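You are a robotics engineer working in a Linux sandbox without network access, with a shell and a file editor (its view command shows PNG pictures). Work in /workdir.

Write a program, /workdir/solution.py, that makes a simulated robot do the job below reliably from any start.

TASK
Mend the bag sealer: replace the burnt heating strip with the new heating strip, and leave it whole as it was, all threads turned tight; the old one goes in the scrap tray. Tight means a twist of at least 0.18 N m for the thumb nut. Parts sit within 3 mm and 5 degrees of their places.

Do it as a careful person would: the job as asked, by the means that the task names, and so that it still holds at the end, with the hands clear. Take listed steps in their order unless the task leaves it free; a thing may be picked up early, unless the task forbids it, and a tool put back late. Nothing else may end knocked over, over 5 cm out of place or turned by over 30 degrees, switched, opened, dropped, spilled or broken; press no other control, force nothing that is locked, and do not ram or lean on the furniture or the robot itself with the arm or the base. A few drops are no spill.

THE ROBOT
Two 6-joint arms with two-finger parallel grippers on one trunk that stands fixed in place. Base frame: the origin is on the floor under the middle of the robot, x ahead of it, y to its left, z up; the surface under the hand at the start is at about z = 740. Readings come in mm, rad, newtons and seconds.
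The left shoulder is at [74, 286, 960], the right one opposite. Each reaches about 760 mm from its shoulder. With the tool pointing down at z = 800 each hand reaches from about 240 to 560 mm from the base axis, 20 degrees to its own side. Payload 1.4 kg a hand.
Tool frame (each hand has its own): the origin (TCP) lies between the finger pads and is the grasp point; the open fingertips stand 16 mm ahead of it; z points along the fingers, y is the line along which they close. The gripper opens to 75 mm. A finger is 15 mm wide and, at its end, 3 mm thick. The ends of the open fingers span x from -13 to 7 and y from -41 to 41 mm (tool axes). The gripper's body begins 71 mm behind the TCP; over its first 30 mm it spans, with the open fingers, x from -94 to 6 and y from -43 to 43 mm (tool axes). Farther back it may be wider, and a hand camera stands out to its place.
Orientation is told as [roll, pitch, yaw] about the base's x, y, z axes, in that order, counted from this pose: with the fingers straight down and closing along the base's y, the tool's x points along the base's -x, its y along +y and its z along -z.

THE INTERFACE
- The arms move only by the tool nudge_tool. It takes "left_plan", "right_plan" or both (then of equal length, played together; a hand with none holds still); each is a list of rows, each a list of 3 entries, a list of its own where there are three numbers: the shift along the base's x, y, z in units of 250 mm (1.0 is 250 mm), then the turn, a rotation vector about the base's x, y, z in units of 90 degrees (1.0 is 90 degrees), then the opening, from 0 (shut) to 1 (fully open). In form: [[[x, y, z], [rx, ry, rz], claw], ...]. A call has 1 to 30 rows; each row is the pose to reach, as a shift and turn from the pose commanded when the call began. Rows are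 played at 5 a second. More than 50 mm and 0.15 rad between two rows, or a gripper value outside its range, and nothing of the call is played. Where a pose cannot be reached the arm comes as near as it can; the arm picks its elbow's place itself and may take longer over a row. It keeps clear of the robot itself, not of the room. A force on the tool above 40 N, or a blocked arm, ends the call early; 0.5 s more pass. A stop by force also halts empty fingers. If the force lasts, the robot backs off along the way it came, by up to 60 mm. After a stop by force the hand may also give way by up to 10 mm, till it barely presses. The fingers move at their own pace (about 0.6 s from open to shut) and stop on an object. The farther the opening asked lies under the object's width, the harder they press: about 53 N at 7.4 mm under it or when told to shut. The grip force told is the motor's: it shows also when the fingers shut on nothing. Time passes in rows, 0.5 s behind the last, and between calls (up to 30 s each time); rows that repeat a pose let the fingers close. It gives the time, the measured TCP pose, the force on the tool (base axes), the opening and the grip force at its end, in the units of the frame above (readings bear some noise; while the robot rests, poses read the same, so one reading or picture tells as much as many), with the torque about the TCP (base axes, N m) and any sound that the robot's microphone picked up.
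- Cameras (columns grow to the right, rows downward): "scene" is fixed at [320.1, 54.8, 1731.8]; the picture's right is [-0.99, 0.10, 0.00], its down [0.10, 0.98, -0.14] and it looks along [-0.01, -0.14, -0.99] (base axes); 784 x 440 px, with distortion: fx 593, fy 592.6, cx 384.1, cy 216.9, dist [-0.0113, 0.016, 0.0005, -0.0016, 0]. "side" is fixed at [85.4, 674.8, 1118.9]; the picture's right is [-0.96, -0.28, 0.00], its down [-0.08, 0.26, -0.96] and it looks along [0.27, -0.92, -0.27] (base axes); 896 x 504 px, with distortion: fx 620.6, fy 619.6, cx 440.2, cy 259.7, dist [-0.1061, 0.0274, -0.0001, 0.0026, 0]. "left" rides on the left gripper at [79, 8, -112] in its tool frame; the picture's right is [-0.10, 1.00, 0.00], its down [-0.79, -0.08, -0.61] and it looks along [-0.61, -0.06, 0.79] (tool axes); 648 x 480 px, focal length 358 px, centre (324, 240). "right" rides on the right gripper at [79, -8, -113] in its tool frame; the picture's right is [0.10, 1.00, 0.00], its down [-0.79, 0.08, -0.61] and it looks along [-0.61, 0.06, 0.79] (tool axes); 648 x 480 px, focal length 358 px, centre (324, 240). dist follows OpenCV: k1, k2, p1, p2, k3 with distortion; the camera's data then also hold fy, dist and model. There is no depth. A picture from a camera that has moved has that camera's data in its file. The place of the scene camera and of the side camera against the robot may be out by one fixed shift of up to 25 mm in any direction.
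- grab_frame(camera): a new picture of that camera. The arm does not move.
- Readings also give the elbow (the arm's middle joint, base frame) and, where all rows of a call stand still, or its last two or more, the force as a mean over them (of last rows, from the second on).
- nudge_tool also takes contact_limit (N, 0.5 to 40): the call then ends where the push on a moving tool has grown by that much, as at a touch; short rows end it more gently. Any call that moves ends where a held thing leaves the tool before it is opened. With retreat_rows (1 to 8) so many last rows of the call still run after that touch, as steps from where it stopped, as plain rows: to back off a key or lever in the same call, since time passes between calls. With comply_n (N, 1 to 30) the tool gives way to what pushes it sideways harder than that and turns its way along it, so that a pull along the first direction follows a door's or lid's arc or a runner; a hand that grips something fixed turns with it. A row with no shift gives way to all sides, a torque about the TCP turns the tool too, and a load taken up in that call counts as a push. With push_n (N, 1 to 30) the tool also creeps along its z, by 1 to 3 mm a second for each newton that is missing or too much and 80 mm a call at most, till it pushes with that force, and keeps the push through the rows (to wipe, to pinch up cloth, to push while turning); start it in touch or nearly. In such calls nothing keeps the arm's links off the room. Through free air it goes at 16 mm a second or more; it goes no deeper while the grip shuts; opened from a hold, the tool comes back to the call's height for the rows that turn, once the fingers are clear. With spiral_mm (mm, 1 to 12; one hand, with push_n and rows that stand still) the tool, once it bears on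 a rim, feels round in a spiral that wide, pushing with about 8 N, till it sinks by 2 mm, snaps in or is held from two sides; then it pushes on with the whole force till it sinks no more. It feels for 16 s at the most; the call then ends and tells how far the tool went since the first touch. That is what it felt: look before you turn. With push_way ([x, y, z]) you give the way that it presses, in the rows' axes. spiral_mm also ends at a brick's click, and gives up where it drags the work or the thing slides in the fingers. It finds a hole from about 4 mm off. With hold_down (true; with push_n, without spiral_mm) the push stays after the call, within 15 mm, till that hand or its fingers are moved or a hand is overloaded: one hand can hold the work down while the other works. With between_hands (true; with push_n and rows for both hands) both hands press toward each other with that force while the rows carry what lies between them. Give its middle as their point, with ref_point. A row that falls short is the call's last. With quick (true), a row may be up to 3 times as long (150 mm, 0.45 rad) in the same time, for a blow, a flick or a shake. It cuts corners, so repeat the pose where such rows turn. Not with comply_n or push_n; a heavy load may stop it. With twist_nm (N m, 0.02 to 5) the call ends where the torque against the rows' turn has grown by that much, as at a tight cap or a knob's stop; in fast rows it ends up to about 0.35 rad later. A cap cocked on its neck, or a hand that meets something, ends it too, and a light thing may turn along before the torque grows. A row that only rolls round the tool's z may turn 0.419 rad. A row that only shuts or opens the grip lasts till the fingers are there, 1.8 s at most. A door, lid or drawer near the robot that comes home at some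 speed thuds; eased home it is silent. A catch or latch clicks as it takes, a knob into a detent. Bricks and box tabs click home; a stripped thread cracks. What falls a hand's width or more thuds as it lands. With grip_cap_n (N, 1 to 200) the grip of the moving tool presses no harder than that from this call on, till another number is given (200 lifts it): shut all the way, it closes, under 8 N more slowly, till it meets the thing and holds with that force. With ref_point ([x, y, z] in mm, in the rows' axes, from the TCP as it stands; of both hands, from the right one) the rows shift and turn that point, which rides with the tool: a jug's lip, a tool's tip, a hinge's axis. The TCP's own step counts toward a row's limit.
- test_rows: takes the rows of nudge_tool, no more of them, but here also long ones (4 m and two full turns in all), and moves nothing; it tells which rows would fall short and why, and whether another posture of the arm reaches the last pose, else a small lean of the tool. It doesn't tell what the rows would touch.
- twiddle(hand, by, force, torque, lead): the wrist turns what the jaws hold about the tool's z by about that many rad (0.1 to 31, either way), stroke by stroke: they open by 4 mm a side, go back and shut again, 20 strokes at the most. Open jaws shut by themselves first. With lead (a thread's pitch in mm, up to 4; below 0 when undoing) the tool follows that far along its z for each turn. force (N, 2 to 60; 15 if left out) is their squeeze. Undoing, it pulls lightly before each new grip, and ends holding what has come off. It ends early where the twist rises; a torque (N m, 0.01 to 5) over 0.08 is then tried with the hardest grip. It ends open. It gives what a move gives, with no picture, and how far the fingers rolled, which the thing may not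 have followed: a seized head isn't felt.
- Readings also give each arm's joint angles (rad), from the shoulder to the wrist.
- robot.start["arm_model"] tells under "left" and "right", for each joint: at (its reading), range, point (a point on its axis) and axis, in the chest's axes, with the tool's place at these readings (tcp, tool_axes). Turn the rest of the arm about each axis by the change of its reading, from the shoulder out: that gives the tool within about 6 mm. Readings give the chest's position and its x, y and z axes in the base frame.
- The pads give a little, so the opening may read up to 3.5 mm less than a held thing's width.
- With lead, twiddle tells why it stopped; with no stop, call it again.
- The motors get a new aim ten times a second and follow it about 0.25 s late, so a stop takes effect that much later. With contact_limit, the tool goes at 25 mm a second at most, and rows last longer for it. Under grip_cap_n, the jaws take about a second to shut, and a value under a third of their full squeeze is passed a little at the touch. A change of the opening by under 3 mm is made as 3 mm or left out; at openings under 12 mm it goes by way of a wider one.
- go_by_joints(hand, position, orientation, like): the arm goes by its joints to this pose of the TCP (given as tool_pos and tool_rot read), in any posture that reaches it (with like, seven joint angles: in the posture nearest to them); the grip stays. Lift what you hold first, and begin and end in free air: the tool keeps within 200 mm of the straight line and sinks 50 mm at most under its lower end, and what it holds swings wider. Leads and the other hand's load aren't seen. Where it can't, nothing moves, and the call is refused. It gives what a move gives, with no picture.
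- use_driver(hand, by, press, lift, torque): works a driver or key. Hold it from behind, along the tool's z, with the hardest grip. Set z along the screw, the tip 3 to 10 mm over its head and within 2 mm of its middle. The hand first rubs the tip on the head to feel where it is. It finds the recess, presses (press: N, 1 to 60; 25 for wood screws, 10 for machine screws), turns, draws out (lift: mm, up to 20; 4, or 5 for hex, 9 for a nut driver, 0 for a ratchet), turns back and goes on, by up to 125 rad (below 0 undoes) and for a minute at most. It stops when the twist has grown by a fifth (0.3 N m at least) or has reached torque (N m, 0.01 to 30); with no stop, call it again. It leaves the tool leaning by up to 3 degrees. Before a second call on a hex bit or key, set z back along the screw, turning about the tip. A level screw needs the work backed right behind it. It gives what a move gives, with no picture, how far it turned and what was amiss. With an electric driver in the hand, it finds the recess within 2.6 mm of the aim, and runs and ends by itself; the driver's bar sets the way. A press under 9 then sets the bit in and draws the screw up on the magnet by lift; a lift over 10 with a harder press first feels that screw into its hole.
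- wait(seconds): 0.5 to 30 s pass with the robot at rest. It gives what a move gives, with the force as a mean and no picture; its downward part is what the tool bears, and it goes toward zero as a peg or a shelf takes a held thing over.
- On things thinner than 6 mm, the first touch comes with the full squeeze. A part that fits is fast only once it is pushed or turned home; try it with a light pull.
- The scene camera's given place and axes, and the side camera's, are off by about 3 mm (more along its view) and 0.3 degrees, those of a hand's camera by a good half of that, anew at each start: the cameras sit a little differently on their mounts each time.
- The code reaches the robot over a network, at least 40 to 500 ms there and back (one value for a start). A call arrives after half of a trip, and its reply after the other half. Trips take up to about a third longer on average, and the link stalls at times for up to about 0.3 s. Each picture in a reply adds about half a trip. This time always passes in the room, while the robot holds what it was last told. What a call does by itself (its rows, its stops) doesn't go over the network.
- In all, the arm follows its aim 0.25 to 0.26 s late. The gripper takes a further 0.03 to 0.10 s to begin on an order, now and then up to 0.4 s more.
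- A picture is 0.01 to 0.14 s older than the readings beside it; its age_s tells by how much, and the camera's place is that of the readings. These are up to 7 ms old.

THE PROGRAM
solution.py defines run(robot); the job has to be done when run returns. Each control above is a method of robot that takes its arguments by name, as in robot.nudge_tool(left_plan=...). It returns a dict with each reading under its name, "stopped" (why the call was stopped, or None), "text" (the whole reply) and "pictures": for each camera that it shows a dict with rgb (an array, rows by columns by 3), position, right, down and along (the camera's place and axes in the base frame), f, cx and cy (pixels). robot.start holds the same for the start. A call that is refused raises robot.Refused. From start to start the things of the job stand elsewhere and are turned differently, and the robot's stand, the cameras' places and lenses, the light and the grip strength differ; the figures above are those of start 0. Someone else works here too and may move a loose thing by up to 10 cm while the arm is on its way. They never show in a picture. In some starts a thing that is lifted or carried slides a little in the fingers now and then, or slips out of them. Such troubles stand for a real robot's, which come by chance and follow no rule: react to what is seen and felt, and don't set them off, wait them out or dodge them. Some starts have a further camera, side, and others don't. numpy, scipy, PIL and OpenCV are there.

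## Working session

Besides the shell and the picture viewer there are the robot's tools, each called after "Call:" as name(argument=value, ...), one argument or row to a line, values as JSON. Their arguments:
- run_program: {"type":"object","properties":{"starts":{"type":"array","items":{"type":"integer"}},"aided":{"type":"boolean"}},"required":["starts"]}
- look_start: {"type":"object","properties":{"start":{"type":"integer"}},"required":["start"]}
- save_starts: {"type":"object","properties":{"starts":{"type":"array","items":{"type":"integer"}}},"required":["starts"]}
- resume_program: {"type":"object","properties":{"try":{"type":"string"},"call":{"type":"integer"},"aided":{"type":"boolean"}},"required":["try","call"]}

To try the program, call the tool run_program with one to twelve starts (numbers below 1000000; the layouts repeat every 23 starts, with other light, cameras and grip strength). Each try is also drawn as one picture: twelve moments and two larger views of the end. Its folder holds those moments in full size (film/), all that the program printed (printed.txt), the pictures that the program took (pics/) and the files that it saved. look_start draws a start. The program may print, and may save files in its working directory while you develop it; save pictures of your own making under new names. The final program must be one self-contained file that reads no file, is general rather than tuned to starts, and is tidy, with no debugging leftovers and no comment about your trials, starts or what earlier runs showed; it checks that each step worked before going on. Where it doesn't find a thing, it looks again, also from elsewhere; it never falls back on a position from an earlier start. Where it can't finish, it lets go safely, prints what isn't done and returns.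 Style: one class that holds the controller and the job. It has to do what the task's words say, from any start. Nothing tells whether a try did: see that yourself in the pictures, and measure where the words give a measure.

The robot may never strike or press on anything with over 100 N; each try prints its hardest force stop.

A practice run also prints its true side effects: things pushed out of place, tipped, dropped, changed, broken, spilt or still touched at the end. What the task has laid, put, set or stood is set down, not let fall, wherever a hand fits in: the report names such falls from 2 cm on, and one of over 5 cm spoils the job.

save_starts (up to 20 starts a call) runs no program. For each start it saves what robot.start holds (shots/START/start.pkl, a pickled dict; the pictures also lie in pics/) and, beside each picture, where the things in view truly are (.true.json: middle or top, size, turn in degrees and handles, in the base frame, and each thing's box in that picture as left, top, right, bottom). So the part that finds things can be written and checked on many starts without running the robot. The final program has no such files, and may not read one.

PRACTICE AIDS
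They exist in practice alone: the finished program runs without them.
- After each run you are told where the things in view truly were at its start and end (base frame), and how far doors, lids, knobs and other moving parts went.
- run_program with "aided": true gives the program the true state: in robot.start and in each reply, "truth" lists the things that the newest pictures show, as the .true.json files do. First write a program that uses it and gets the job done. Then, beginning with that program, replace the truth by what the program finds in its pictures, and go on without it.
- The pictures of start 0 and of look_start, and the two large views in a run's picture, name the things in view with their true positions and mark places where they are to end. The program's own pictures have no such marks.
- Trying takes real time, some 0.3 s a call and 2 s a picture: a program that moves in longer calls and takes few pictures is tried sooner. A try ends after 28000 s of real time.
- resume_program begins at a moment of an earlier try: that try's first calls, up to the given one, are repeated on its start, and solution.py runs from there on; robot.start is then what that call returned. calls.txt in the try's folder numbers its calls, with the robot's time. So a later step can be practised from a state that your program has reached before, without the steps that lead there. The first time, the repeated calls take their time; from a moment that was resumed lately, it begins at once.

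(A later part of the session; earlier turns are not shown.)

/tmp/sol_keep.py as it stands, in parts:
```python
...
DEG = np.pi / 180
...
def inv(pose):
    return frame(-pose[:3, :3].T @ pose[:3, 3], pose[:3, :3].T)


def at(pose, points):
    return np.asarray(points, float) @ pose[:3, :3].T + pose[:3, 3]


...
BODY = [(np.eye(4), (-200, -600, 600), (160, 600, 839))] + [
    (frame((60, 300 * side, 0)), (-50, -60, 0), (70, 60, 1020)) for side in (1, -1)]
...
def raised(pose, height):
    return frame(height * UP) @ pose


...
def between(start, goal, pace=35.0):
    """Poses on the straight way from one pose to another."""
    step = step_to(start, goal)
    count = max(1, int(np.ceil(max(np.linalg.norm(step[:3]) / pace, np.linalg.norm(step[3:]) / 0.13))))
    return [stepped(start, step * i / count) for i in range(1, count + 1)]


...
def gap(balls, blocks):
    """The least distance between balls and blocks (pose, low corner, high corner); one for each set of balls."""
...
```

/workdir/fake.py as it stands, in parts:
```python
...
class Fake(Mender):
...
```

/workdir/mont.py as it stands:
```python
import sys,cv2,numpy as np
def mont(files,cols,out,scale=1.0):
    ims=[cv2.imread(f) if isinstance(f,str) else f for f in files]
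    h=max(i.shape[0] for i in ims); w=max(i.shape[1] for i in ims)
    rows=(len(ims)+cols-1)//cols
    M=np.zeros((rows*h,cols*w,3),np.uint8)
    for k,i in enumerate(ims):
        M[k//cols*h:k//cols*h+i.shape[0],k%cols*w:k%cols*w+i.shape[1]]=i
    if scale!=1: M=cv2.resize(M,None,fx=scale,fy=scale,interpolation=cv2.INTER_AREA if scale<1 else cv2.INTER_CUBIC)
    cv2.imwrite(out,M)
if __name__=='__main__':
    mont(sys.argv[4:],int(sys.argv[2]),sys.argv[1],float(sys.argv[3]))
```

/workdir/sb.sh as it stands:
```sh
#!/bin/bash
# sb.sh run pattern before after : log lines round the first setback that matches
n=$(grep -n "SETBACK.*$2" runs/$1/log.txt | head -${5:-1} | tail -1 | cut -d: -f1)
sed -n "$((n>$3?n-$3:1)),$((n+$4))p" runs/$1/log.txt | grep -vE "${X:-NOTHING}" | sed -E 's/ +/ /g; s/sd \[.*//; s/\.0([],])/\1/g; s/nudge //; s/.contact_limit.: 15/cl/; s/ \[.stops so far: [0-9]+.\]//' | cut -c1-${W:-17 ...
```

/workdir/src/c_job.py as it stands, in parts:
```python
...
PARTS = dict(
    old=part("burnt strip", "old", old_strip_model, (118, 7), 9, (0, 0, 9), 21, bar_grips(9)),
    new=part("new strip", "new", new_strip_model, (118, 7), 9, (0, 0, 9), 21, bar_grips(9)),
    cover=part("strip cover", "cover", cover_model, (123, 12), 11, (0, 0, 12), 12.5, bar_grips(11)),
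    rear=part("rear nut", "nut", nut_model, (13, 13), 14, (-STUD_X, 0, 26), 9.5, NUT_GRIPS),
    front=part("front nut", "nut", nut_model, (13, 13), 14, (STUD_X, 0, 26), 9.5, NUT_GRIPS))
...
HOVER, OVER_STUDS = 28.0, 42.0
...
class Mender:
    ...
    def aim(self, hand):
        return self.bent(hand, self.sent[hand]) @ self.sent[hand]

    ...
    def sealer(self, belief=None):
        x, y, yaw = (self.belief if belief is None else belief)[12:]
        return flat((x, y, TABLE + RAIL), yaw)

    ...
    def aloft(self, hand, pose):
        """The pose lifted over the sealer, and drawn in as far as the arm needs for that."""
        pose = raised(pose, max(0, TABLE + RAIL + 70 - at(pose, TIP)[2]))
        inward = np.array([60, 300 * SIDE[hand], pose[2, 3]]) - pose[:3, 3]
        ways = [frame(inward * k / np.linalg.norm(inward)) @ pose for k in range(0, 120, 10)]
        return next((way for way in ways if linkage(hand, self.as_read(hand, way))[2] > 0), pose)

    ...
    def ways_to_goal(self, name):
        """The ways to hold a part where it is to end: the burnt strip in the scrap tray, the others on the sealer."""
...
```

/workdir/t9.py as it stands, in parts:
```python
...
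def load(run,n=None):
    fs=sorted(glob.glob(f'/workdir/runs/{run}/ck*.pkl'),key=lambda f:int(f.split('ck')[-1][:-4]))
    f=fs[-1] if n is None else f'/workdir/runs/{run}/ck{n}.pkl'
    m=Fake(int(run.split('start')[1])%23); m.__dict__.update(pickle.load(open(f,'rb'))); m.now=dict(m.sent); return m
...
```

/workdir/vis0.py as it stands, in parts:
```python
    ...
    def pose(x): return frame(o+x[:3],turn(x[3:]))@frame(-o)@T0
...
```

Call:
run_program(
  starts=[33,34,35,36,37,38,39,40,41,42,43,44],
)

```text
start 33: the program ran to its end; ended at 913 s after 401 calls; force stops 0; side effects: none; picture: runs/032_start33/film.png
truly, at the start (base frame, mm): bag sealer middle [485.0, -179.0, 803.0], turned -87.0 degrees; new heating strip middle [308.0, -178.0, 748.0], turned 107.0 degrees; strip cover middle [488.0, -151.0, 823.0], turned -87.0 degrees; thumb nut middle [482.0, -43.0, 836.0], turned -87.0 degrees; thumb nut middle [493.0, -259.0, 836.0], turned -87.0 degrees; scrap tray top [379.0, 182.0, 744.0], turned 171.0 degrees; spares tray middle [306.0, -146.0, 748.0], turned -93.0 degrees; sealer arm middle [502.0, -453.0, 958.0], turned to 140.0 degrees (shut 0.0, open 140.0); scrap tray middle [379.0, 182.0, 748.0], turned 171.0 degrees
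truly, at the end (base frame, mm): bag sealer middle [485.0, -179.0, 803.0], turned -87.0 degrees; new heating strip middle [488.0, -150.0, 821.0], turned -87.0 degrees; strip cover middle [488.0, -150.0, 823.0], turned -87.0 degrees; thumb nut middle [482.0, -43.0, 836.0], turned -152.0 degrees; thumb nut middle [493.0, -259.0, 836.0], turned -128.0 degrees; burnt heating strip middle [381.0, 186.0, 748.0], turned 170.0 degrees; scrap tray top [379.0, 182.0, 744.0], turned 171.0 degrees; sealer arm middle [502.0, -453.0, 958.0], turned to 140.0 degrees (shut 0.0, open 140.0); spares tray middle [307.0, -146.0, 748.0], turned -93.0 degrees; scrap tray middle [379.0, 182.0, 748.0], turned 171.0 degrees
truly, parts that move: sealer arm turns from 0 (shut) to 140 (open) degrees: 140 at the start, 140 to 140 on the way, 140 at the end
Setback: no free way for the right hand.
The sealer is mended.
cpu 69

start 34: the program ran to its end; ended at 869 s after 350 calls; force stops 0; side effects: none; picture: runs/032_start34/film.png
truly, at the start (base frame, mm): bag sealer middle [445.0, -112.0, 803.0], turned -69.0 degrees; new heating strip middle [243.0, -209.0, 748.0], turned -86.0 degrees; strip cover middle [438.0, -85.0, 823.0], turned -69.0 degrees; thumb nut middle [399.0, 16.0, 836.0], turned -69.0 degrees; thumb nut middle [478.0, -185.0, 836.0], turned -69.0 degrees; burnt heating strip middle [438.0, -85.0, 821.0], turned -69.0 degrees; scrap tray top [337.0, 185.0, 744.0], turned 168.0 degrees; sealer arm middle [549.0, -366.0, 958.0], turned to 140.0 degrees (shut 0.0, open 140.0); spares tray middle [238.0, -210.0, 748.0], turned -86.0 degrees; scrap tray middle [337.0, 185.0, 748.0], turned 168.0 degrees; bag sealer leaflet middle [674.0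, -106.0, 873.0], turned -87.0 degrees
truly, at the end (base frame, mm): bag sealer middle [445.0, -112.0, 803.0], turned -69.0 degrees; new heating strip middle [438.0, -84.0, 821.0], turned -68.0 degrees; strip cover middle [439.0, -85.0, 823.0], turned -69.0 degrees; thumb nut middle [399.0, 16.0, 836.0], turned -101.0 degrees; thumb nut middle [478.0, -185.0, 836.0], turned -119.0 degrees; burnt heating strip middle [363.0, 197.0, 748.0], turned -11.0 degrees; scrap tray top [337.0, 185.0, 744.0], turned 168.0 degrees; spares tray middle [238.0, -210.0, 748.0], turned -86.0 degrees; sealer arm middle [549.0, -366.0, 958.0], turned to 140.0 degrees (shut 0.0, open 140.0); scrap tray middle [337.0, 185.0, 748.0], turned 168.0 degrees
truly, parts that move: sealer arm turns from 0 (shut) to 140 (open) degrees: 140 at the start, 140 to 140 on the way, 140 at the end
The sealer is mended.
cpu 52

start 35: the program ran to its end; ended at 913 s after 345 calls; force stops 0; side effects: none; picture: runs/032_start35/film.png
truly, at the start (base frame, mm): bag sealer middle [423.0, -94.0, 803.0], turned -104.0 degrees; new heating strip middle [257.0, -114.0, 748.0], turned -92.0 degrees; strip cover middle [434.0, -68.0, 823.0], turned -104.0 degrees; thumb nut middle [460.0, 37.0, 836.0], turned -104.0 degrees; thumb nut middle [408.0, -173.0, 836.0], turned -104.0 degrees; scrap tray top [339.0, 177.0, 744.0], turned 179.0 degrees; sealer arm middle [362.0, -362.0, 958.0], turned to 140.0 degrees (shut 0.0, open 140.0); spares tray middle [246.0, -123.0, 748.0], turned -83.0 degrees; scrap tray middle [339.0, 177.0, 748.0], turned 179.0 degrees; bag sealer leaflet middle [678.0, -103.0, 873.0], turned -77.0 degrees
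truly, at the end (base frame, mm): bag sealer middle [424.0, -94.0, 803.0], turned -104.0 degrees; new heating strip middle [435.0, -68.0, 821.0], turned -104.0 degrees; strip cover middle [435.0, -67.0, 823.0], turned -104.0 degrees; thumb nut middle [460.0, 37.0, 836.0], turned -166.0 degrees; thumb nut middle [409.0, -173.0, 836.0], turned -87.0 degrees; burnt heating strip middle [351.0, 186.0, 748.0], turned -171.0 degrees; scrap tray top [339.0, 177.0, 744.0], turned 179.0 degrees; sealer arm middle [362.0, -362.0, 958.0], turned to 140.0 degrees (shut 0.0, open 140.0); spares tray middle [246.0, -123.0, 748.0], turned -83.0 degrees; scrap tray middle [339.0, 177.0, 748.0], turned 179.0 degrees
truly, parts that move: sealer arm turns from 0 (shut) to 140 (open) degrees: 140 at the start, 140 to 140 on the way, 140 at the end
The sealer is mended.
cpu 57

start 36: the program ran to its end; ended at 918 s after 386 calls; force stops 0; side effects: none; picture: runs/032_start36/film.png
truly, at the start (base frame, mm): bag sealer middle [473.0, -109.0, 803.0], turned -80.0 degrees; new heating strip middle [254.0, -210.0, 748.0], turned -85.0 degrees; strip cover middle [472.0, -81.0, 823.0], turned -80.0 degrees; thumb nut middle [454.0, 26.0, 836.0], turned -80.0 degrees; thumb nut middle [490.0, -187.0, 836.0], turned -80.0 degrees; burnt heating strip middle [472.0, -81.0, 821.0], turned -80.0 degrees; scrap tray top [385.0, 193.0, 744.0], turned -175.0 degrees; sealer arm middle [523.0, -379.0, 958.0], turned to 140.0 degrees (shut 0.0, open 140.0); spares tray middle [249.0, -211.0, 748.0], turned -85.0 degrees; scrap tray middle [385.0, 193.0, 748.0], turned -175.0 degrees; bag sealer leaflet middle [676.0, -152.0, 873.0], turned -87.0 degrees
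truly, at the end (base frame, mm): bag sealer middle [473.0, -109.0, 803.0], turned -80.0 degrees; strip cover middle [472.0, -80.0, 823.0], turned 100.0 degrees; thumb nut middle [454.0, 26.0, 836.0], turned -151.0 degrees; thumb nut middle [490.0, -187.0, 836.0], turned 141.0 degrees; burnt heating strip middle [387.0, 195.0, 748.0], turned 4.0 degrees; scrap tray top [385.0, 193.0, 744.0], turned -175.0 degrees; spares tray middle [249.0, -211.0, 748.0], turned -85.0 degrees; sealer arm middle [523.0, -379.0, 958.0], turned to 140.0 degrees (shut 0.0, open 140.0); scrap tray middle [385.0, 193.0, 748.0], turned -175.0 degrees
truly, parts that move: sealer arm turns from 0 (shut) to 140 (open) degrees: 140 at the start, 140 to 140 on the way, 140 at the end
Setback: the rear nut slipped out of the fingers.
Setback: the rear nut isn't where it was.
The sealer is mended.
cpu 63

start 37: the program ran to its end; ended at 1019 s after 425 calls; force stops 0; side effects: none; picture: runs/032_start37/film.png
truly, at the start (base frame, mm): bag sealer middle [502.0, -123.0, 803.0], turned -110.0 degrees; new heating strip middle [325.0, -65.0, 748.0], turned -87.0 degrees; strip cover middle [516.0, -98.0, 823.0], turned -110.0 degrees; thumb nut middle [553.0, 3.0, 836.0], turned -110.0 degrees; thumb nut middle [478.0, -200.0, 836.0], turned -110.0 degrees; scrap tray top [406.0, 271.0, 744.0], turned 169.0 degrees; sealer arm middle [410.0, -382.0, 958.0], turned to 140.0 degrees (shut 0.0, open 140.0); spares tray middle [320.0, -65.0, 748.0], turned -87.0 degrees; scrap tray middle [406.0, 271.0, 748.0], turned 169.0 degrees
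truly, at the end (base frame, mm): bag sealer middle [501.0, -123.0, 803.0], turned -110.0 degrees; new heating strip middle [516.0, -98.0, 821.0], turned -110.0 degrees; strip cover middle [516.0, -99.0, 823.0], turned -110.0 degrees; thumb nut middle [552.0, 3.0, 836.0], turned -77.0 degrees; thumb nut middle [478.0, -200.0, 836.0], turned -90.0 degrees; burnt heating strip middle [410.0, 268.0, 748.0], turned -12.0 degrees; scrap tray top [406.0, 271.0, 744.0], turned 169.0 degrees; sealer arm middle [411.0, -382.0, 958.0], turned to 140.0 degrees (shut 0.0, open 140.0); scrap tray middle [406.0, 271.0, 748.0], turned 169.0 degrees; spares tray middle [320.0, -65.0, 748.0], turned -87.0 degrees
truly, parts that move: sealer arm turns from 0 (shut) to 140 (open) degrees: 140 at the start, 140 to 140 on the way, 140 at the end
Setback: the new strip isn't down on both studs.
The sealer is mended.
cpu 68

start 38: the program ran to its end; ended at 980 s after 402 calls; force stops 0; side effects: none; picture: runs/032_start38/film.png
truly, at the start (base frame, mm): bag sealer middle [415.0, -167.0, 803.0], turned -99.0 degrees; new heating strip middle [257.0, -172.0, 748.0], turned -89.0 degrees; strip cover middle [423.0, -139.0, 823.0], turned -99.0 degrees; thumb nut middle [440.0, -33.0, 836.0], turned -99.0 degrees; thumb nut middle [406.0, -246.0, 836.0], turned -99.0 degrees; scrap tray top [341.0, 165.0, 744.0], turned -161.0 degrees; sealer arm middle [376.0, -438.0, 958.0], turned to 140.0 degrees (shut 0.0, open 140.0); spares tray middle [252.0, -173.0, 748.0], turned -89.0 degrees; scrap tray middle [341.0, 165.0, 748.0], turned -161.0 degrees; bag sealer leaflet middle [676.0, -119.0, 873.0], turned -87.0 degrees
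truly, at the end (base frame, mm): bag sealer middle [415.0, -166.0, 803.0], turned -99.0 degrees; new heating strip middle [423.0, -139.0, 821.0], turned -99.0 degrees; strip cover middle [423.0, -139.0, 823.0], turned 81.0 degrees; thumb nut middle [440.0, -33.0, 836.0], turned -85.0 degrees; thumb nut middle [406.0, -246.0, 836.0], turned -141.0 degrees; burnt heating strip middle [346.0, 148.0, 748.0], turned -158.0 degrees; scrap tray top [341.0, 165.0, 744.0], turned -161.0 degrees; sealer arm middle [376.0, -438.0, 958.0], turned to 140.0 degrees (shut 0.0, open 140.0); spares tray middle [252.0, -172.0, 748.0], turned -89.0 degrees; scrap tray middle [341.0, 165.0, 748.0], turned -161.0 degrees
truly, parts that move: sealer arm turns from 0 (shut) to 140 (open) degrees: 140 at the start, 140 to 140 on the way, 140 at the end
The sealer is mended.
cpu 59

start 39: the program ran to its end; ended at 853 s after 362 calls; force stops 0; side effects: none; picture: runs/032_start39/film.png
truly, at the start (base frame, mm): bag sealer middle [443.0, -125.0, 803.0], turned -69.0 degrees; new heating strip middle [261.0, -131.0, 748.0], turned -85.0 degrees; strip cover middle [437.0, -98.0, 823.0], turned -69.0 degrees; thumb nut middle [399.0, 3.0, 836.0], turned -69.0 degrees; thumb nut middle [475.0, -199.0, 836.0], turned -69.0 degrees; burnt heating strip middle [437.0, -98.0, 821.0], turned -69.0 degrees; scrap tray top [338.0, 145.0, 744.0], turned -172.0 degrees; scrap tray middle [338.0, 145.0, 748.0], turned -172.0 degrees; sealer arm middle [545.0, -380.0, 958.0], turned to 140.0 degrees (shut 0.0, open 140.0); spares tray middle [256.0, -131.0, 748.0], turned -85.0 degrees; bag sealer leaflet middle [679.0, -92.0, 873.0], turned -95.0 degrees
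truly, at the end (base frame, mm): bag sealer middle [443.0, -125.0, 803.0], turned -69.0 degrees; new heating strip middle [436.0, -97.0, 821.0], turned -69.0 degrees; strip cover middle [437.0, -97.0, 823.0], turned -69.0 degrees; thumb nut middle [398.0, 3.0, 836.0], turned -129.0 degrees; thumb nut middle [475.0, -199.0, 836.0], turned -59.0 degrees; burnt heating strip middle [339.0, 139.0, 748.0], turned -173.0 degrees; scrap tray top [338.0, 145.0, 744.0], turned -172.0 degrees; sealer arm middle [545.0, -380.0, 958.0], turned to 140.0 degrees (shut 0.0, open 140.0); spares tray middle [256.0, -131.0, 748.0], turned -85.0 degrees; scrap tray middle [338.0, 145.0, 748.0], turned -172.0 degrees
truly, parts that move: sealer arm turns from 0 (shut) to 140 (open) degrees: 140 at the start, 140 to 140 on the way, 140 at the end
Setback: the rear nut isn't where it was.
The sealer is mended.
cpu 57

start 40: the program ran to its end; ended at 1009 s after 445 calls; force stops 0; side effects: none; picture: runs/032_start40/film.png
truly, at the start (base frame, mm): bag sealer middle [445.0, -23.0, 803.0], turned -84.0 degrees; new heating strip middle [267.0, -30.0, 748.0], turned 94.0 degrees; strip cover middle [445.0, 6.0, 823.0], turned -84.0 degrees; thumb nut middle [433.0, 113.0, 836.0], turned -84.0 degrees; thumb nut middle [457.0, -102.0, 836.0], turned -84.0 degrees; burnt heating strip middle [445.0, 6.0, 821.0], turned -84.0 degrees; scrap tray top [461.0, 255.0, 744.0], turned 172.0 degrees; spares tray middle [298.0, 2.0, 748.0], turned -90.0 degrees; sealer arm middle [479.0, -295.0, 958.0], turned to 140.0 degrees (shut 0.0, open 140.0); scrap tray middle [461.0, 255.0, 748.0], turned 172.0 degrees
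truly, at the end (base frame, mm): bag sealer middle [445.0, -23.0, 803.0], turned -84.0 degrees; new heating strip middle [446.0, 6.0, 821.0], turned 96.0 degrees; strip cover middle [446.0, 6.0, 823.0], turned -84.0 degrees; thumb nut middle [433.0, 113.0, 836.0], turned -143.0 degrees; thumb nut middle [457.0, -102.0, 836.0], turned -117.0 degrees; burnt heating strip middle [474.0, 253.0, 748.0], turned -9.0 degrees; scrap tray top [461.0, 255.0, 744.0], turned 172.0 degrees; sealer arm middle [479.0, -295.0, 958.0], turned to 140.0 degrees (shut 0.0, open 140.0); scrap tray middle [461.0, 255.0, 748.0], turned 172.0 degrees; spares tray middle [298.0, 2.0, 748.0], turned -90.0 degrees
truly, parts that move: sealer arm turns from 0 (shut) to 140 (open) degrees: 140 at the start, 140 to 140 on the way, 140 at the end
The sealer is mended.
cpu 74

start 41: the program ran to its end; ended at 786 s after 341 calls; force stops 0; side effects: none; picture: runs/032_start41/film.png
truly, at the start (base frame, mm): bag sealer middle [451.0, -224.0, 803.0], turned -82.0 degrees; new heating strip middle [240.0, -113.0, 748.0], turned -82.0 degrees; strip cover middle [451.0, -196.0, 823.0], turned -82.0 degrees; thumb nut middle [436.0, -89.0, 836.0], turned -82.0 degrees; thumb nut middle [467.0, -303.0, 836.0], turned -82.0 degrees; burnt heating strip middle [451.0, -196.0, 821.0], turned -82.0 degrees; scrap tray top [336.0, 150.0, 744.0], turned -177.0 degrees; scrap tray middle [336.0, 150.0, 748.0], turned -177.0 degrees; spares tray middle [235.0, -114.0, 748.0], turned -82.0 degrees; sealer arm middle [494.0, -495.0, 958.0], turned to 140.0 degrees (shut 0.0, open 140.0)
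truly, at the end (base frame, mm): bag sealer middle [452.0, -224.0, 803.0], turned -82.0 degrees; new heating strip middle [452.0, -194.0, 821.0], turned -82.0 degrees; strip cover middle [452.0, -194.0, 823.0], turned -82.0 degrees; thumb nut middle [437.0, -88.0, 836.0], turned -134.0 degrees; thumb nut middle [467.0, -302.0, 836.0], turned -109.0 degrees; burnt heating strip middle [337.0, 147.0, 748.0], turned -176.0 degrees; scrap tray top [336.0, 150.0, 744.0], turned -177.0 degrees; sealer arm middle [494.0, -494.0, 958.0], turned to 140.0 degrees (shut 0.0, open 140.0); spares tray middle [235.0, -114.0, 748.0], turned -82.0 degrees; scrap tray middle [336.0, 150.0, 748.0], turned -177.0 degrees
truly, parts that move: sealer arm turns from 0 (shut) to 140 (open) degrees: 140 at the start, 140 to 140 on the way, 140 at the end
The sealer is mended.
cpu 49

start 42: the program ran to its end; ended at 831 s after 385 calls; force stops 0; side effects: none; picture: runs/032_start42/film.png
truly, at the start (base frame, mm): bag sealer middle [460.0, -228.0, 803.0], turned -100.0 degrees; new heating strip middle [221.0, -240.0, 748.0], turned -91.0 degrees; strip cover middle [469.0, -201.0, 823.0], turned -100.0 degrees; thumb nut middle [487.0, -95.0, 836.0], turned -100.0 degrees; thumb nut middle [451.0, -308.0, 836.0], turned -100.0 degrees; scrap tray top [361.0, 126.0, 744.0], turned -174.0 degrees; sealer arm middle [418.0, -499.0, 958.0], turned to 140.0 degrees (shut 0.0, open 140.0); spares tray middle [246.0, -206.0, 748.0], turned -101.0 degrees; scrap tray middle [361.0, 126.0, 748.0], turned -174.0 degrees
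truly, at the end (base frame, mm): bag sealer middle [460.0, -228.0, 803.0], turned -100.0 degrees; new heating strip middle [469.0, -200.0, 821.0], turned -100.0 degrees; strip cover middle [470.0, -201.0, 823.0], turned -100.0 degrees; thumb nut middle [487.0, -95.0, 836.0], turned -159.0 degrees; thumb nut middle [451.0, -308.0, 836.0], turned -148.0 degrees; burnt heating strip middle [362.0, 121.0, 748.0], turned -173.0 degrees; scrap tray top [361.0, 126.0, 744.0], turned -174.0 degrees; sealer arm middle [418.0, -499.0, 958.0], turned to 140.0 degrees (shut 0.0, open 140.0); spares tray middle [246.0, -206.0, 748.0], turned -101.0 degrees; scrap tray middle [361.0, 126.0, 748.0], turned -174.0 degrees
truly, parts that move: sealer arm turns from 0 (shut) to 140 (open) degrees: 140 at the start, 140 to 140 on the way, 140 at the end
Setback: the strip cover isn't where it was.
The sealer is mended.
cpu 57

start 43: the program ran to its end; ended at 1002 s after 435 calls; force stops 0; side effects: none; picture: runs/032_start43/film.png
truly, at the start (base frame, mm): bag sealer middle [531.0, -188.0, 803.0], turned -92.0 degrees; new heating strip middle [345.0, -244.0, 748.0], turned 82.0 degrees; strip cover middle [536.0, -160.0, 823.0], turned -92.0 degrees; thumb nut middle [540.0, -52.0, 836.0], turned -92.0 degrees; thumb nut middle [532.0, -268.0, 836.0], turned -92.0 degrees; burnt heating strip middle [536.0, -160.0, 821.0], turned -92.0 degrees; scrap tray top [433.0, 180.0, 744.0], turned 162.0 degrees; sealer arm middle [525.0, -462.0, 958.0], turned to 140.0 degrees (shut 0.0, open 140.0); spares tray middle [350.0, -227.0, 748.0], turned -102.0 degrees; scrap tray middle [433.0, 180.0, 748.0], turned 162.0 degrees
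truly, at the end (base frame, mm): bag sealer middle [531.0, -188.0, 803.0], turned -92.0 degrees; new heating strip middle [537.0, -160.0, 821.0], turned 88.0 degrees; strip cover middle [537.0, -160.0, 823.0], turned -92.0 degrees; thumb nut middle [540.0, -52.0, 836.0], turned -133.0 degrees; thumb nut middle [532.0, -268.0, 836.0], turned -134.0 degrees; burnt heating strip middle [431.0, 180.0, 748.0], turned 162.0 degrees; scrap tray top [433.0, 180.0, 744.0], turned 162.0 degrees; spares tray middle [351.0, -227.0, 748.0], turned -102.0 degrees; sealer arm middle [525.0, -462.0, 958.0], turned to 140.0 degrees (shut 0.0, open 140.0); scrap tray middle [433.0, 180.0, 748.0], turned 162.0 degrees
truly, parts that move: sealer arm turns from 0 (shut) to 140 (open) degrees: 140 at the start, 140 to 140 on the way, 140 at the end
Setback: no place to put the strip cover down.
The sealer is mended.
cpu 79

start 44: the program ran to its end; ended at 1054 s after 497 calls; force stops 0; side effects: none; picture: runs/032_start44/film.png
truly, at the start (base frame, mm): bag sealer middle [487.0, -99.0, 803.0], turned -82.0 degrees; new heating strip middle [270.0, -209.0, 748.0], turned -94.0 degrees; strip cover middle [487.0, -71.0, 823.0], turned -82.0 degrees; thumb nut middle [472.0, 36.0, 836.0], turned -82.0 degrees; thumb nut middle [502.0, -177.0, 836.0], turned -82.0 degrees; scrap tray top [347.0, 146.0, 744.0], turned 180.0 degrees; scrap tray middle [347.0, 146.0, 748.0], turned 180.0 degrees; spares tray middle [249.0, -181.0, 748.0], turned -80.0 degrees; sealer arm middle [529.0, -370.0, 958.0], turned to 140.0 degrees (shut 0.0, open 140.0); bag sealer leaflet middle [672.0, -124.0, 873.0], turned -89.0 degrees
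truly, at the end (base frame, mm): bag sealer middle [487.0, -99.0, 803.0], turned -82.0 degrees; new heating strip middle [487.0, -69.0, 821.0], turned -82.0 degrees; strip cover middle [487.0, -71.0, 823.0], turned -82.0 degrees; thumb nut middle [472.0, 37.0, 836.0], turned -150.0 degrees; thumb nut middle [502.0, -177.0, 836.0], turned -139.0 degrees; burnt heating strip middle [353.0, 148.0, 748.0], turned -178.0 degrees; scrap tray top [347.0, 146.0, 744.0], turned 180.0 degrees; sealer arm middle [530.0, -370.0, 958.0], turned to 140.0 degrees (shut 0.0, open 140.0); spares tray middle [249.0, -181.0, 748.0], turned -81.0 degrees; scrap tray middle [347.0, 146.0, 748.0], turned 180.0 degrees
truly, parts that move: sealer arm turns from 0 (shut) to 140 (open) degrees: 140 at the start, 140 to 140 on the way, 140 at the end
Setback: the new strip isn't down on both studs.
Setback: the rear nut isn't where it was.
The sealer is mended.
cpu 111
```

```bash
cd /workdir; W=200 ./sb.sh 032_start33 "no free" 12 8; echo ----; W=260 ./sb.sh 032_start36 "slipped" 6 26 | grep -v "locate.*\(strip\|cover\)_model"
```

```text
 481.4 #208 > install cover
 481.4 #208 > fetch cover
 481.4 #208 > approach cover
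 485.9 #209 l n15 d[-212. 409.8 80.8] r[ 2. 15.9 61.3] -> [237.8, 391.7, 988.9] F[0.1, 0.1, -0.1] M[-0.02, 0, -0.04] w75.1 0N 
 488.4 #210 r n9 d[ 68.8 -48.1 -208.9] r[ 0.3 0.2 -57.1] -> [309.2, -389.8, 786.6] F[-0.8, -0.5, -0.6] M[0, 0.02, -0.04] w44.0 0N 
 488.4 #211 locate 50 cover_model span 8 share 0.91 chg [ 1.32 0.77 -1.76 -0. -0.09 -0.04] 
 490.0 #212 r n3 d[ 2.9 1.1 -14.9] r[ 0. -0. -0.3] -> [311.8, -389.2, 772.3] F[-1.2, 0.7, 0.5] M[-0.03, -0.01, -0.02] w44.0 0N 
 491.8 #213 r n6 d[ 0.1 0.3 -16.4] r[0.1 0.1 0.3] {cl} -> [311.9, -388.4, 755.6] F[0.1, -0.3, 0.1] M[-0.04, 0.01, 0] w44.0 0N 
 493.3 #214 r n3 d[ 0. -0. 0.] r[0. 0. 0.] -> [309.8, -387.9, 755.5] F[-0.3, -0.3, 1.6] M[-0.01, 0, -0.01] w23.5 54N 
 493.3 #214 > lift
 495.7 #215 r n9 d[-2.2 0.7 28.2] r[-0. 0.4 -0.1] -> [306.1, -385.6, 779.6] F[-0.2, -0.7, -2.2] M[0.04, 0.03, -0.02] w23.5 54N 
 495.7 #215 CHECKPOINT lift 215
 495.7 #215 !! SETBACK install no free way for the right hand
 495.7 #215 > regroup
 495.7 #215 > regroup
 499.4 #216 r n8 d[-1.3 0.8 26.7] r[0. 0. 0.] -> [305.6, -385.2, 806.1] F[0.2, -0.2, -1.4] M[0.02, 0.01, 0] w23.5 54N 
 501.9 #217 r n9 d[-67.3 43.9 185.3] r[ 0.3 -0.9 57.2] -> [239.2, -341, 993.1] F[0.7, -0.5, -0.8] M[-0.03, 0.04, 0.03] w23.5 54N 
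 501.9 #220 locate 51 sealer_model span 10 share 0.68 chg [-5.12 1.02 0.7 0.09 0.02 0.61] 
 501.9 #220 > set_aside
 501.9 #220 > way_to_park cover
 501.9 #220 spot right [ 300. -410. 751.] [ 0. 0. -41.8] cpu 0.65
----
 690.6 #288 r n3 d[-0. 0. -0.] r[0. 0. 0.] -> [369.3, -301.6, 756.9] F[-0.6, -0.1, -0.5] M[-0.01, -0.02, 0.01] w23.7 56N 
 690.6 #288 > lift
 692.9 #289 r n8 d[ 0.7 0.4 25.8] r[-0.1 0.4 -0.3] -> [367.8, -302, 780.3] F[-0.5, -0.7, -0.8] M[-0.01, -0.01, 0.01] w23.7 56N 
 692.9 #289 CHECKPOINT lift 289
 692.9 #289 > start_nut rear
 694.6 #290 r n20 d[119.9 116.2 93. ] r[ 0.1 -0.7 15.4] -> [369, -300.4, 889.1] F[0.1, 0.2, -0.2] M[0, -0.01, 0.02] w0.0 34N ['stopped in row 4 (right hand): the held thing left the tool; the commanded pose is now the measured one']
 694.6 #290 !! SETBACK start_nut the rear nut slipped out of the fingers
 694.6 #290 > regroup
 694.6 #290 > regroup
 696.1 #291 r n3 d[-0. 0. -0.] r[0. 0. 0.] -> [369, -300.7, 888.9] F[0.5, -0.5, -0.1] M[0.01, -0.03, 0.01] w10.1 0N 
 697.6 #292 r n4 d[-0. -0.3 27.8] r[-0. 0.1 -0.1] -> [367.9, -301.1, 914.1] F[-0.8, -0.4, 0.3] M[-0.02, 0.02, -0.03] w10.1 0N 
 697.6 #292 > find_things
 699.5 #293 r n6 d[-131.8 -37.6 76.8] r[ 0.1 13.6 1.6] -> [238.4, -337.6, 993] F[-0.8, -0.8, -0.8] M[-0.04, -0.05, 0.01] w10.1 0N 
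 699.5 #296 locate 71 sealer_model span 10 share 0.85 chg [ 1.45 0.75 -3.64 -0.02 -0.04 -0.61] 
 699.5 #296 locate 75 nut_model span 6 share 0.89 chg [ 0.09 -1.39 -0.01 -0. -0. 0. ] 
 699.5 #296 shift [ 8.88 -10.04 10.16] mount [ 2.73 1.86 -2.69] [ 0.54 -0.94 -3.67] {'spares': '[ 252. -212. 744.] [ 0. 0. 94.]', 'scrap': '[392. 192. 744.] [0. 0. 4.]', 'old': '[391.9 192. 753. ] [-0. 0. 3.9]', 'rear': '[ 369.1 -303.9 754. ] [-0. -0. 0.]'}
 699.5 #296 STRAY rear [ 369.1 -303.9 754. ] [-0. -0. 0.] truth []
 699.5 #296 CHECKPOINT regroup 296
 699.5 #296 CHECKPOINT regroup 296
 699.5 #296 > plan_turning rear
 699.5 #296 plan right lean 15.0 -65.72 64.28
 699.5 #296 > park rear
 699.5 #296 > way_to_park rear
 699.5 #296 spot right [ 375. -365. 754.] [ 0. 0. -11.7] cpu 0.15
 699.5 #296 > approach rear
 708.0 #297 r n8 d[ 126.6 36.9 -204.4] r[ -0.2 -14.7 -0.8] -> [363.4, -302.8, 790.2] F[-1.7, -0.6, 0.5] M[-0.01, 0.02, 0.01] w48.9 0N 
 708.0 #298 locate 76 nut_model span 8 share 0.03 chg [-0.22 -0.16 0.11 0.06 0.02 -0. ] 
 708.0 #298 locate 77 nut_model span 30 share 0.03 chg [ 3.57 22.7 0.82 0.93 -0.46 -0. ] 
 708.0 #298 !! SETBACK approach the rear nut isn't where it was
 708.0 #298 > regroup
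```

```bash
cd /workdir && for s in 37 44; do W=170 X="locate|held \[" ./sb.sh 032_start$s "down on both" 22 0; echo ---; done; W=170 ./sb.sh 032_start43 "no place" 4 3
```

```text
 495.1 #203 down [ 0.11 -0.63 -11.59]
 495.1 #203 astray 0.09 0.0
 501.5 #204 r n22 d[ 0. 2. -4.7] r[-6.1 2.3 0.2] -> [494.7, -159.3, 847.9] F[0.1, -0.8, 1.3] M[0.12, -0.05, -0.05] w12.9 52N 
 503.2 #205 r n5 d[ -0. -0.2 -11.3] r[ 0.9 -0.4 -0. ] -> [494.7, -160.4, 840.8] F[-1, 0.1, 2.9] M[-0.02, 0.03, -0.03] w12.9 52N 
 503.2 #206 seated [-0.15 -0.53 3.67] [-0.18 -3.19 6.49]
 505.6 #207 r n2 d[0.6 0.3 8.9] r[ 0.1 -0.3 -0.6] -> [494.5, -160.3, 843.9] F[-1.8, -0.8, -0.3] M[-0.04, 0.02, -0.01] w12.9 52N 
 507.1 #208 r n3 d[-0. 0. -0.] r[ 0. 0. -0.] -> [495.6, -159.7, 843.7] F[1, -0.3, 0.2] M[0, 0.03, -0.02] w24.9 0N 
 508.9 #209 r n5 d[ 0.8 0.7 30.9] r[ 0.3 -0.1 -0.2] -> [495.9, -159.5, 871] F[1, -0.1, 0] M[-0.03, 0.01, 0.04] w24.9 0N 
 508.9 #209 > check_seat new
 511.9 #210 r n11 d[-258.9 -180.1 121.4] r[ 0.1 1.1 -68.4] -> [239.1, -338.8, 995.2] F[0.9, 0.7, 0.1] M[-0.03, 0.02, 0] w24.9 0N 
 515.5 #211 l n14 d[ 258.7 -358.5 -88.8] r[ -1.2 -15.5 -53.7] -> [491.6, 41.6, 907.3] F[-0.8, 1.2, 0.3] M[0, 0.03, 0] w74.6 0N 
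 515.5 #212 seated [-0.71 -0.72 1.61] [-1.6 -6.7 20.24]
 515.5 #212 !! SETBACK check_seat the new strip isn't down on both studs
---
 424.8 #194 down [ 1.04 -0.77 -8.83]
 424.8 #194 astray 0.17 0.0
 430.6 #195 r n22 d[-0.3 2. -5.2] r[-6.4 -0.8 -0.5] -> [493.2, -127.8, 849.5] F[0.7, -0.3, 1.1] M[0.14, 0.09, -0.04] w13.0 57N 
 432.2 #196 r n5 d[ 0.2 -0.3 -11.1] r[1. 0.1 0.1] -> [493.9, -128.9, 845.9] F[1, 0.9, 5.1] M[0.17, 0.04, -0.06] w13.0 56N 
 432.2 #197 seated [-0.63 -0.06 3.41] [-0.75 -2.98 9.78]
 434.2 #198 r n2 d[0.3 1.4 8.9] r[ 0.4 0.1 -0.7] -> [493.6, -129.6, 846.5] F[0.3, 0.5, 0.2] M[-0.08, -0.03, -0.01] w13.0 57N 
 435.6 #199 r n3 d[ 0.2 0.1 -0. ] r[ 0. -0.1 -0. ] -> [493.8, -129.4, 846.8] F[0.8, 0, 0.1] M[0, -0.02, 0.02] w24.8 0N 
 437.0 #200 r n4 d[-0.4 -0.7 28.9] r[-0. 0.1 -0.2] -> [492.9, -130.2, 869.4] F[-0.2, -0.1, 0.2] M[0, -0.01, -0.03] w24.8 0N 
 437.0 #200 > check_seat new
 440.5 #201 r n14 d[-239.1 -205.7 117.1] r[ 4.9 0.2 -95.9] -> [255.8, -335.1, 990.6] F[0.6, -0.7, 0.1] M[0.04, 0, 0.03] w24.8 0N 
 444.0 #202 l n14 d[ 233.8 -366.5 -89.9] r[ -0.9 -15.5 -56.7] -> [468.2, 37.5, 908.3] F[-1.9, 0.8, 0] M[0, -0.02, -0.02] w75.1 0N 
 444.0 #203 seated [-0.55 -1.18 0.69] [-1.57 -5.11 21.32]
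 444.0 #203 !! SETBACK check_seat the new strip isn't down on both studs
---
 192.3 #77 plan right lean 15.0 -77.07 52.93
 192.3 #77 > way_to_park old
 192.3 #77 spot right [390. 10. 749.] [ 0. 0. 12.3] cpu 0.8
 192.3 #77 > way_to_park cover
 192.3 #77 !! SETBACK way_to_park no place to put the strip cover down
 192.3 #77 > way_to_park rear
 192.3 #77 spot right [ 420. -320. 754.] [ 0. 0. 71.8] cpu 0.4
 192.3 #77 > approach rear
```

```bash
cd /workdir && for r in runs/028_* runs/032_*; do awk -v r=${r#runs/} '/> install/{n=$5} / seated /{ $1="";$2="";$3=""; s=s" |"$0} /CHECKPOINT install|SETBACK check_seat|SETBACK install/{print r, n, s, ($0~/SETBACK/?"FAIL":""); s=""}' $r/log.txt; done | sed -E 's/ +/ /g; s/\[ /[/g' | cut -c1-150
```

```text
028_start23 new | [0.77 1.1 2.83] [0.76 -0.28 0.99] | [0.98 0.63 0.3 ] [0.98 -0.36 0.93] 
028_start23 cover | [1.71 0.38 4.87] [1.71 -0.36 3.42] | [0.52 -0.44 0.71] [0.51 -1.72 -0.75] 
028_start24 new | [1.46 -1.15 0.2 ] [1.46 -1.62 -0.56] | [0.78 -0.73 0.14] [0.78 -1.15 -0.44] 
028_start24 cover | [1.35 -0.74 0.51] [1.35 -1.43 0.22] | [1.18 -0.31 0.63] [1.18 -1.01 0.01] 
028_start25 new | [0.66 0.77 0.18] [0.66 0.72 -1.75] | [0.33 -0.64 -0.08] [0.33 -1.38 -1.06] 
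028_start25 cover | [0.54 1.48 1.83] [0.44 -1.76 7.51] | [-0.37 0.92 0.38] [-0.39 2.61 -1.07] | [0.09 -0.38 0.68] [0.08 1.37 0.93] 
028_start26 new | [0.36 -1.45 0.17] [0.36 -1.84 -0.23] | [0.22 0.26 -0.4 ] [0.22 -0.86 -1.65] 
028_start26 cover | [1.1 -1.9 0.64] [1.04 -4.53 4.69] | [-1.2 -1.15 3.03] [-1.29 -1.73 -3.47] | [0.09 0.44 0.79] [0.08 -0.78 0.46] 
028_start27 new | [1.62 0.64 0.7 ] [1.62 1.27 0.8 ] | [0.4 -0.34 -0.07] [0.4 -0.09 -0.59] 
028_start27 cover | [0.24 -0.52 2.71] [0.21 -2.94 5.58] | [0.73 -0.36 1.17] [0.41 -4.47 12.07] FAIL
028_start27 cover | [1.09 -0.11 2. ] [1.08 -0.16 0.24] | [0.89 -0.69 0.55] [0.88 -1.56 -0.88] 
028_start28 new | [0.21 -0.23 1.17] [0.19 -1.2 -1.47] | [-0.08 0.02 -0.42] [-0.1 -1.88 -2.43] 
028_start28 cover | [1.05 -0.67 0.63] [1.01 -1.93 -3.19] | [0.56 -0.16 -0.04] [0.56 -1.38 -0.82] 
028_start29 new | [-0.32 -0.43 -0.44] [-0.32 -1.37 -1.58] | [0.84 -0.27 0.33] [0.84 -0.46 0.87] 
028_start29 cover | [0.03 -0.08 -0.28] [0.02 -0.18 -2.32] | [0.88 0.63 0.8 ] [0.88 -0.89 -0.31] 
028_start30 new | [0.27 0.05 0.86] [0.26 -0.29 -1.2 ] | [0.78 0.15 1.06] [0.78 -1.08 0.25] 
028_start30 cover | [-0.09 0.33 0.01] [-0.1 0.26 -1.86] | [0.37 0.15 0.95] [0.35 -2.18 -1.05] 
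032_start33 new | [0.36 0.1 0.05] [0.36 0.06 0.2 ] | [0.08 -0.51 0.3 ] [0.08 -1.2 -1.33] 
032_start33 cover FAIL
032_start33 cover | [-0.43 0.85 2.59] [-0.45 -0.03 -0.03] | [0.5 -0.09 0.22] [0.5 -1.04 -0.52] 
032_start34 new | [2.86 -0.72 0.06] [2.85 1.18 0.22] | [-0.02 -0.92 0.07] [-0.03 0.52 -1.39] 
032_start34 cover | [0.22 1.06 0.08] [0.21 -0.59 -0.78] | [0.41 -0.45 0.77] [0.41 -0.14 2.13] 
032_start35 new | [0.47 -0.35 1.06] [0.47 0.26 -0.33] | [0.6 -0.75 -0.03] [0.6 -1.01 -0.84] 
032_start35 cover | [0.51 -0.13 0.56] [0.51 -0.17 1.21] | [0.92 -0.13 0.69] [0.92 -0.91 -0. ] 
032_start36 new | [-0.85 -0.71 2.51] [-0.86 -1.58 2.35] | [0.05 0.42 -0.21] [0.05 -1.11 -1.27] 
032_start36 cover | [-0.63 -0.65 1.42] [-0.64 -1.53 -0.29] | [0.82 -0.09 0.32] [0.82 -0.59 0.18] 
032_start37 new | [-0.15 -0.53 3.67] [-0.18 -3.19 6.49] | [-0.71 -0.72 1.61] [-1.6 -6.7 20.24] FAIL
032_start37 new | [1.91 -0.37 -0.52] [1.9 -0.71 -0.69] | [0.6 -0.57 0.83] [0.6 -1.04 0.15] 
032_start37 cover | [2.1 -0.4 -0.46] [2.1 -0.6 -0.52] | [0.85 0.16 1.32] [0.85 -0.84 0.23] 
032_start38 new | [0.53 0.09 1.31] [0.52 0.06 0.08] | [0.52 -0.58 -0.09] [0.52 -0.93 -0.57] 
032_start38 cover | [0.98 0.57 -1.76] [0.95 -0.51 1.77] | [1.05 0.26 0.84] [1.04 -1.15 -0.04] 
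032_start39 new | [2.27 -1.22 -0.29] [2.27 -1.23 -1.26] | [-0.13 0.27 -0.16] [-0.13 -0.41 -1.36] 
032_start39 cover | [2.71 -1.83 0.21] [2.71 -2.36 0.97] | [1.46 -0.86 0.86] [1.46 -0.77 0.65] 
032_start40 new | [0.44 0.77 1.8 ] [0.44 0.14 0.14] | [0.28 -0.36 -0.17] [0.28 -1.4 -1.7 ] 
032_start40 cover | [1.25 0.6 3.01] [1.25 -0.45 1.48] | [0.68 -0.52 0.11] [0.68 -1.29 -0.34] 
032_start41 new | [0.45 0.55 -0.32] [0.45 0.65 0.54] | [-0.36 -0.42 0.26] [-0.37 -1.39 -1.86] 
032_start41 cover | [0.56 1.35 -0.4 ] [0.56 0.91 -0.96] | [0.51 0.11 0.16] [0.5 -1.29 -0.87] 
032_start42 new | [1.25 0.2 1.08] [1.25 0.14 1.91] | [0.46 -0.07 0.16] [0.46 -0.45 -0.27] 
032_start42 cover | [1.35 0.06 -0.32] [1.35 0.03 -0.24] | [0.51 -0.4 0.37] [0.5 -1.84 -0.86] 
032_start43 new | [0.86 0.96 2.8 ] [0.85 0.71 0.61] | [0.52 -0.28 0.53] [0.52 -0.32 0.4 ] 
032_start43 cover | [1.46 1.21 1.17] [1.45 0.42 3.45] | [0.4 -0.66 0.64] [0.4 -0.54 0.19] 
032_start44 new | [-0.63 -0.06 3.41] [-0.75 -2.98 9.78] | [-0.55 -1.18 0.69] [-1.57 -5.11 21.32] FAIL
032_start44 new | [0.97 1.06 -0.4 ] [0.97 0.19 0.85] | [0.29 -0.42 0.12] [0.28 -1.47 -1.3 ] 
032_start44 cover | [-0.5 1.12 0.5 ] [-0.51 0.77 -1.72] | [-0.31 0.41 -0.13] [-0.31 0.78 1.55] 
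```

```bash
cd /workdir && cat > t17.py <<'EOF'
from fake import *
def pp(T): return '%s %s' % (T[:3, 3].round(0), (Rotation.from_matrix(T[:3, :3]).as_euler('xyz') / DEG).round(0))
m=Fake(10); d=pickle.load(open('runs/032_start33/ck215.pkl','rb')); m.__dict__.update(d); m.now=dict(m.sent)
print({k:pp(v) for k,v in m.lying.items()}, pp(m.sealer()))
ends=m.ways_to_goal('cover'); print([(e.hand,pp(e.pose)) for e in ends])
end=ends[0]; goal=raised(end.pose,OVER_STUDS)@inv(m.held.pose); start=m.aim('right'); print(pp(start),pp(goal), pp(start@m.held.pose))
blocks=m.blocks(['cover'],True)
def room(pose):
    b=PARTS['cover'].balls.copy(); b[:,:3]=at(pose@m.held.pose,b[:,:3])
    return round(m.room('right',pose,24,blocks),1), round(gap(b,blocks+BODY)+4,1), int(np.argmin([gap(b,[k]) for k in blocks+BODY]))
up=m.aloft('right',start); over=m.aloft('right',goal); print(pp(up),pp(over))
for a,b in ((start,up),(up,over),(over,goal)): print([room(p) for p in [a]+between(a,b,15)])
EOF
python t17.py 2>&1 | sed 's/np.float64//g'
```

```text
{'spares': '[ 304. -140.  744.] [ 0.  0. 86.]', 'scrap': '[376. 188. 744.] [  0.   0. 170.]', 'front': '[330. -20. 758.] [ 0.  0. 46.]', 'rear': '[ 390. -260.  754.] [ 0.  0. 82.]', 'old': '[376. 188. 753.] [  0.   0. -10.]'} [ 486. -147.  817.] [ 0.  0. 93.]
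[('right', '[ 486. -147.  829.] [ 0.  0. 93.]'), ('right', '[ 486. -147.  829.] [ 0.  0. 93.]'), ('right', '[ 486. -147.  829.] [ 0.  0. 93.]')]
[ 306. -383.  782.] [-179.   -1.  123.] [ 489. -215.  878.] [-180.   -0.  -87.] [ 342. -440.  774.] [ -0.   1. -57.]
[ 306. -383.  903.] [-179.   -1.  123.] [ 489. -215.  903.] [-180.   -0.  -87.]
[((28.5), (21.4), 0), ((42.0), (34.9), 0), ((55.5), (48.3), 0), ((60.9), (61.8), 0), ((61.7), (74.9), 11), ((63.6), (86.2), 11), ((66.4), (98.1), 11), ((70.0), (110.2), 11), ((74.5), (113.2), 4), ((79.4), (106.4), 4)]
[((79.4), (106.4), 4), ((64.2), (79.3), 4), ((52.3), (53.2), 4), ((45.0), (28.8), 4), ((40.2), (8.7), 4), ((35.6), (-11.7), 4), ((29.8), (-27.0), 4), ((26.8), (-23.4), 4), ((32.1), (-7.5), 4), ((41.3), (6.9), 4), ((42.3), (17.7), 4), ((46.2), (28.2), 3), ((45.7), (35.6), 3), ((43.3), (41.0), 3), ((39.2), (43.3), 3), ((38.9), (42.6), 3), ((42.5), (37.7), 3), ((49.2), (30.4), 3), ((52.1), (25.9), 3), ((52.2), (27.0), 4), ((55.1), (32.7), 4), ((59.7), (39.3), 3)]
[((59.7), (39.3), 3), ((49.5), (31.0), 17), ((37.0), (18.5), 17)]
```

```bash
cd /workdir && grep -E "spot|SETBACK|> (park|unscrew|fetch|install)|shift" runs/032_start43/log.txt | sed -E 's/ +/ /g; s/mount.*\{/{/' | cut -c1-330; python mont.py v/a.png 2 1 $(ls runs/032_start43/pics/*_scene.png | sed -n '3p;5p')
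```

```text
 33.3 #23 shift [-12.12 0.12 3.8 ] {'spares': '[ 348. -232. 744.] [ 0. 0. 78.]', 'scrap': '[432. 176. 744.] [ 0. 0. 162.]', 'new': '[ 343.7 -246.7 753. ] [-0. -0. 81.9]'}
 33.3 #23 > unscrew front
 33.3 #23 spot right [405. -5. 749.] [ 0. 0. 12.2] cpu 0.91
 33.3 #23 spot right [390. 40. 751.] [ 0. 0. 12.2] cpu 0.98
 33.3 #23 spot right [450. -50. 754.] [ 0. 0. -17.3] cpu 0.31
 192.3 #77 > unscrew rear
 192.3 #77 spot right [390. 10. 749.] [ 0. 0. 12.3] cpu 0.8
 192.3 #77 !! SETBACK way_to_park no place to put the strip cover down
 192.3 #77 spot right [ 420. -320. 754.] [ 0. 0. 71.8] cpu 0.4
 349.1 #125 > park cover
 349.1 #125 !! SETBACK way_to_park no place to put the strip cover down
 365.4 #131 shift [-12.12 0.12 3.8 ] {'spares': '[ 348. -232. 744.] [ 0. 0. 78.]', 'scrap': '[432. 176. 744.] [ 0. 0. 162.]', 'front': '[453.8 -43.6 754. ] [ 0. -0. 0.]', 'new': '[ 343.7 -246.7 753. ] [-0. -0. 81.9]', 'rear': '[ 426.6 -316. 754. ] [-0. -0. 0.]'}
 365.4 #131 > park cover
 365.4 #131 spot right [ 255. -170. 751.] [ 0. 0. 88.1] cpu 0.77
 399.2 #147 > fetch old
 399.2 #147 > park old
 399.2 #147 spot right [405. 25. 749.] [ 0. 0. 12.6] cpu 0.83
 456.3 #179 > install new
 456.3 #179 > fetch new
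 505.4 #205 > install cover
 505.4 #205 > fetch cover
 648.8 #295 > fetch front
 831.4 #369 > fetch rear
1000.6 #435 shift [-12.12 0.12 3.8 ] {'spares': '[ 348. -232. 744.] [ 0. 0. 78.]', 'scrap': '[432. 176. 744.] [ 0. 0. 162.]', 'old': '[428. 176.8 753. ] [ 0. -0. 162.3]'}
```

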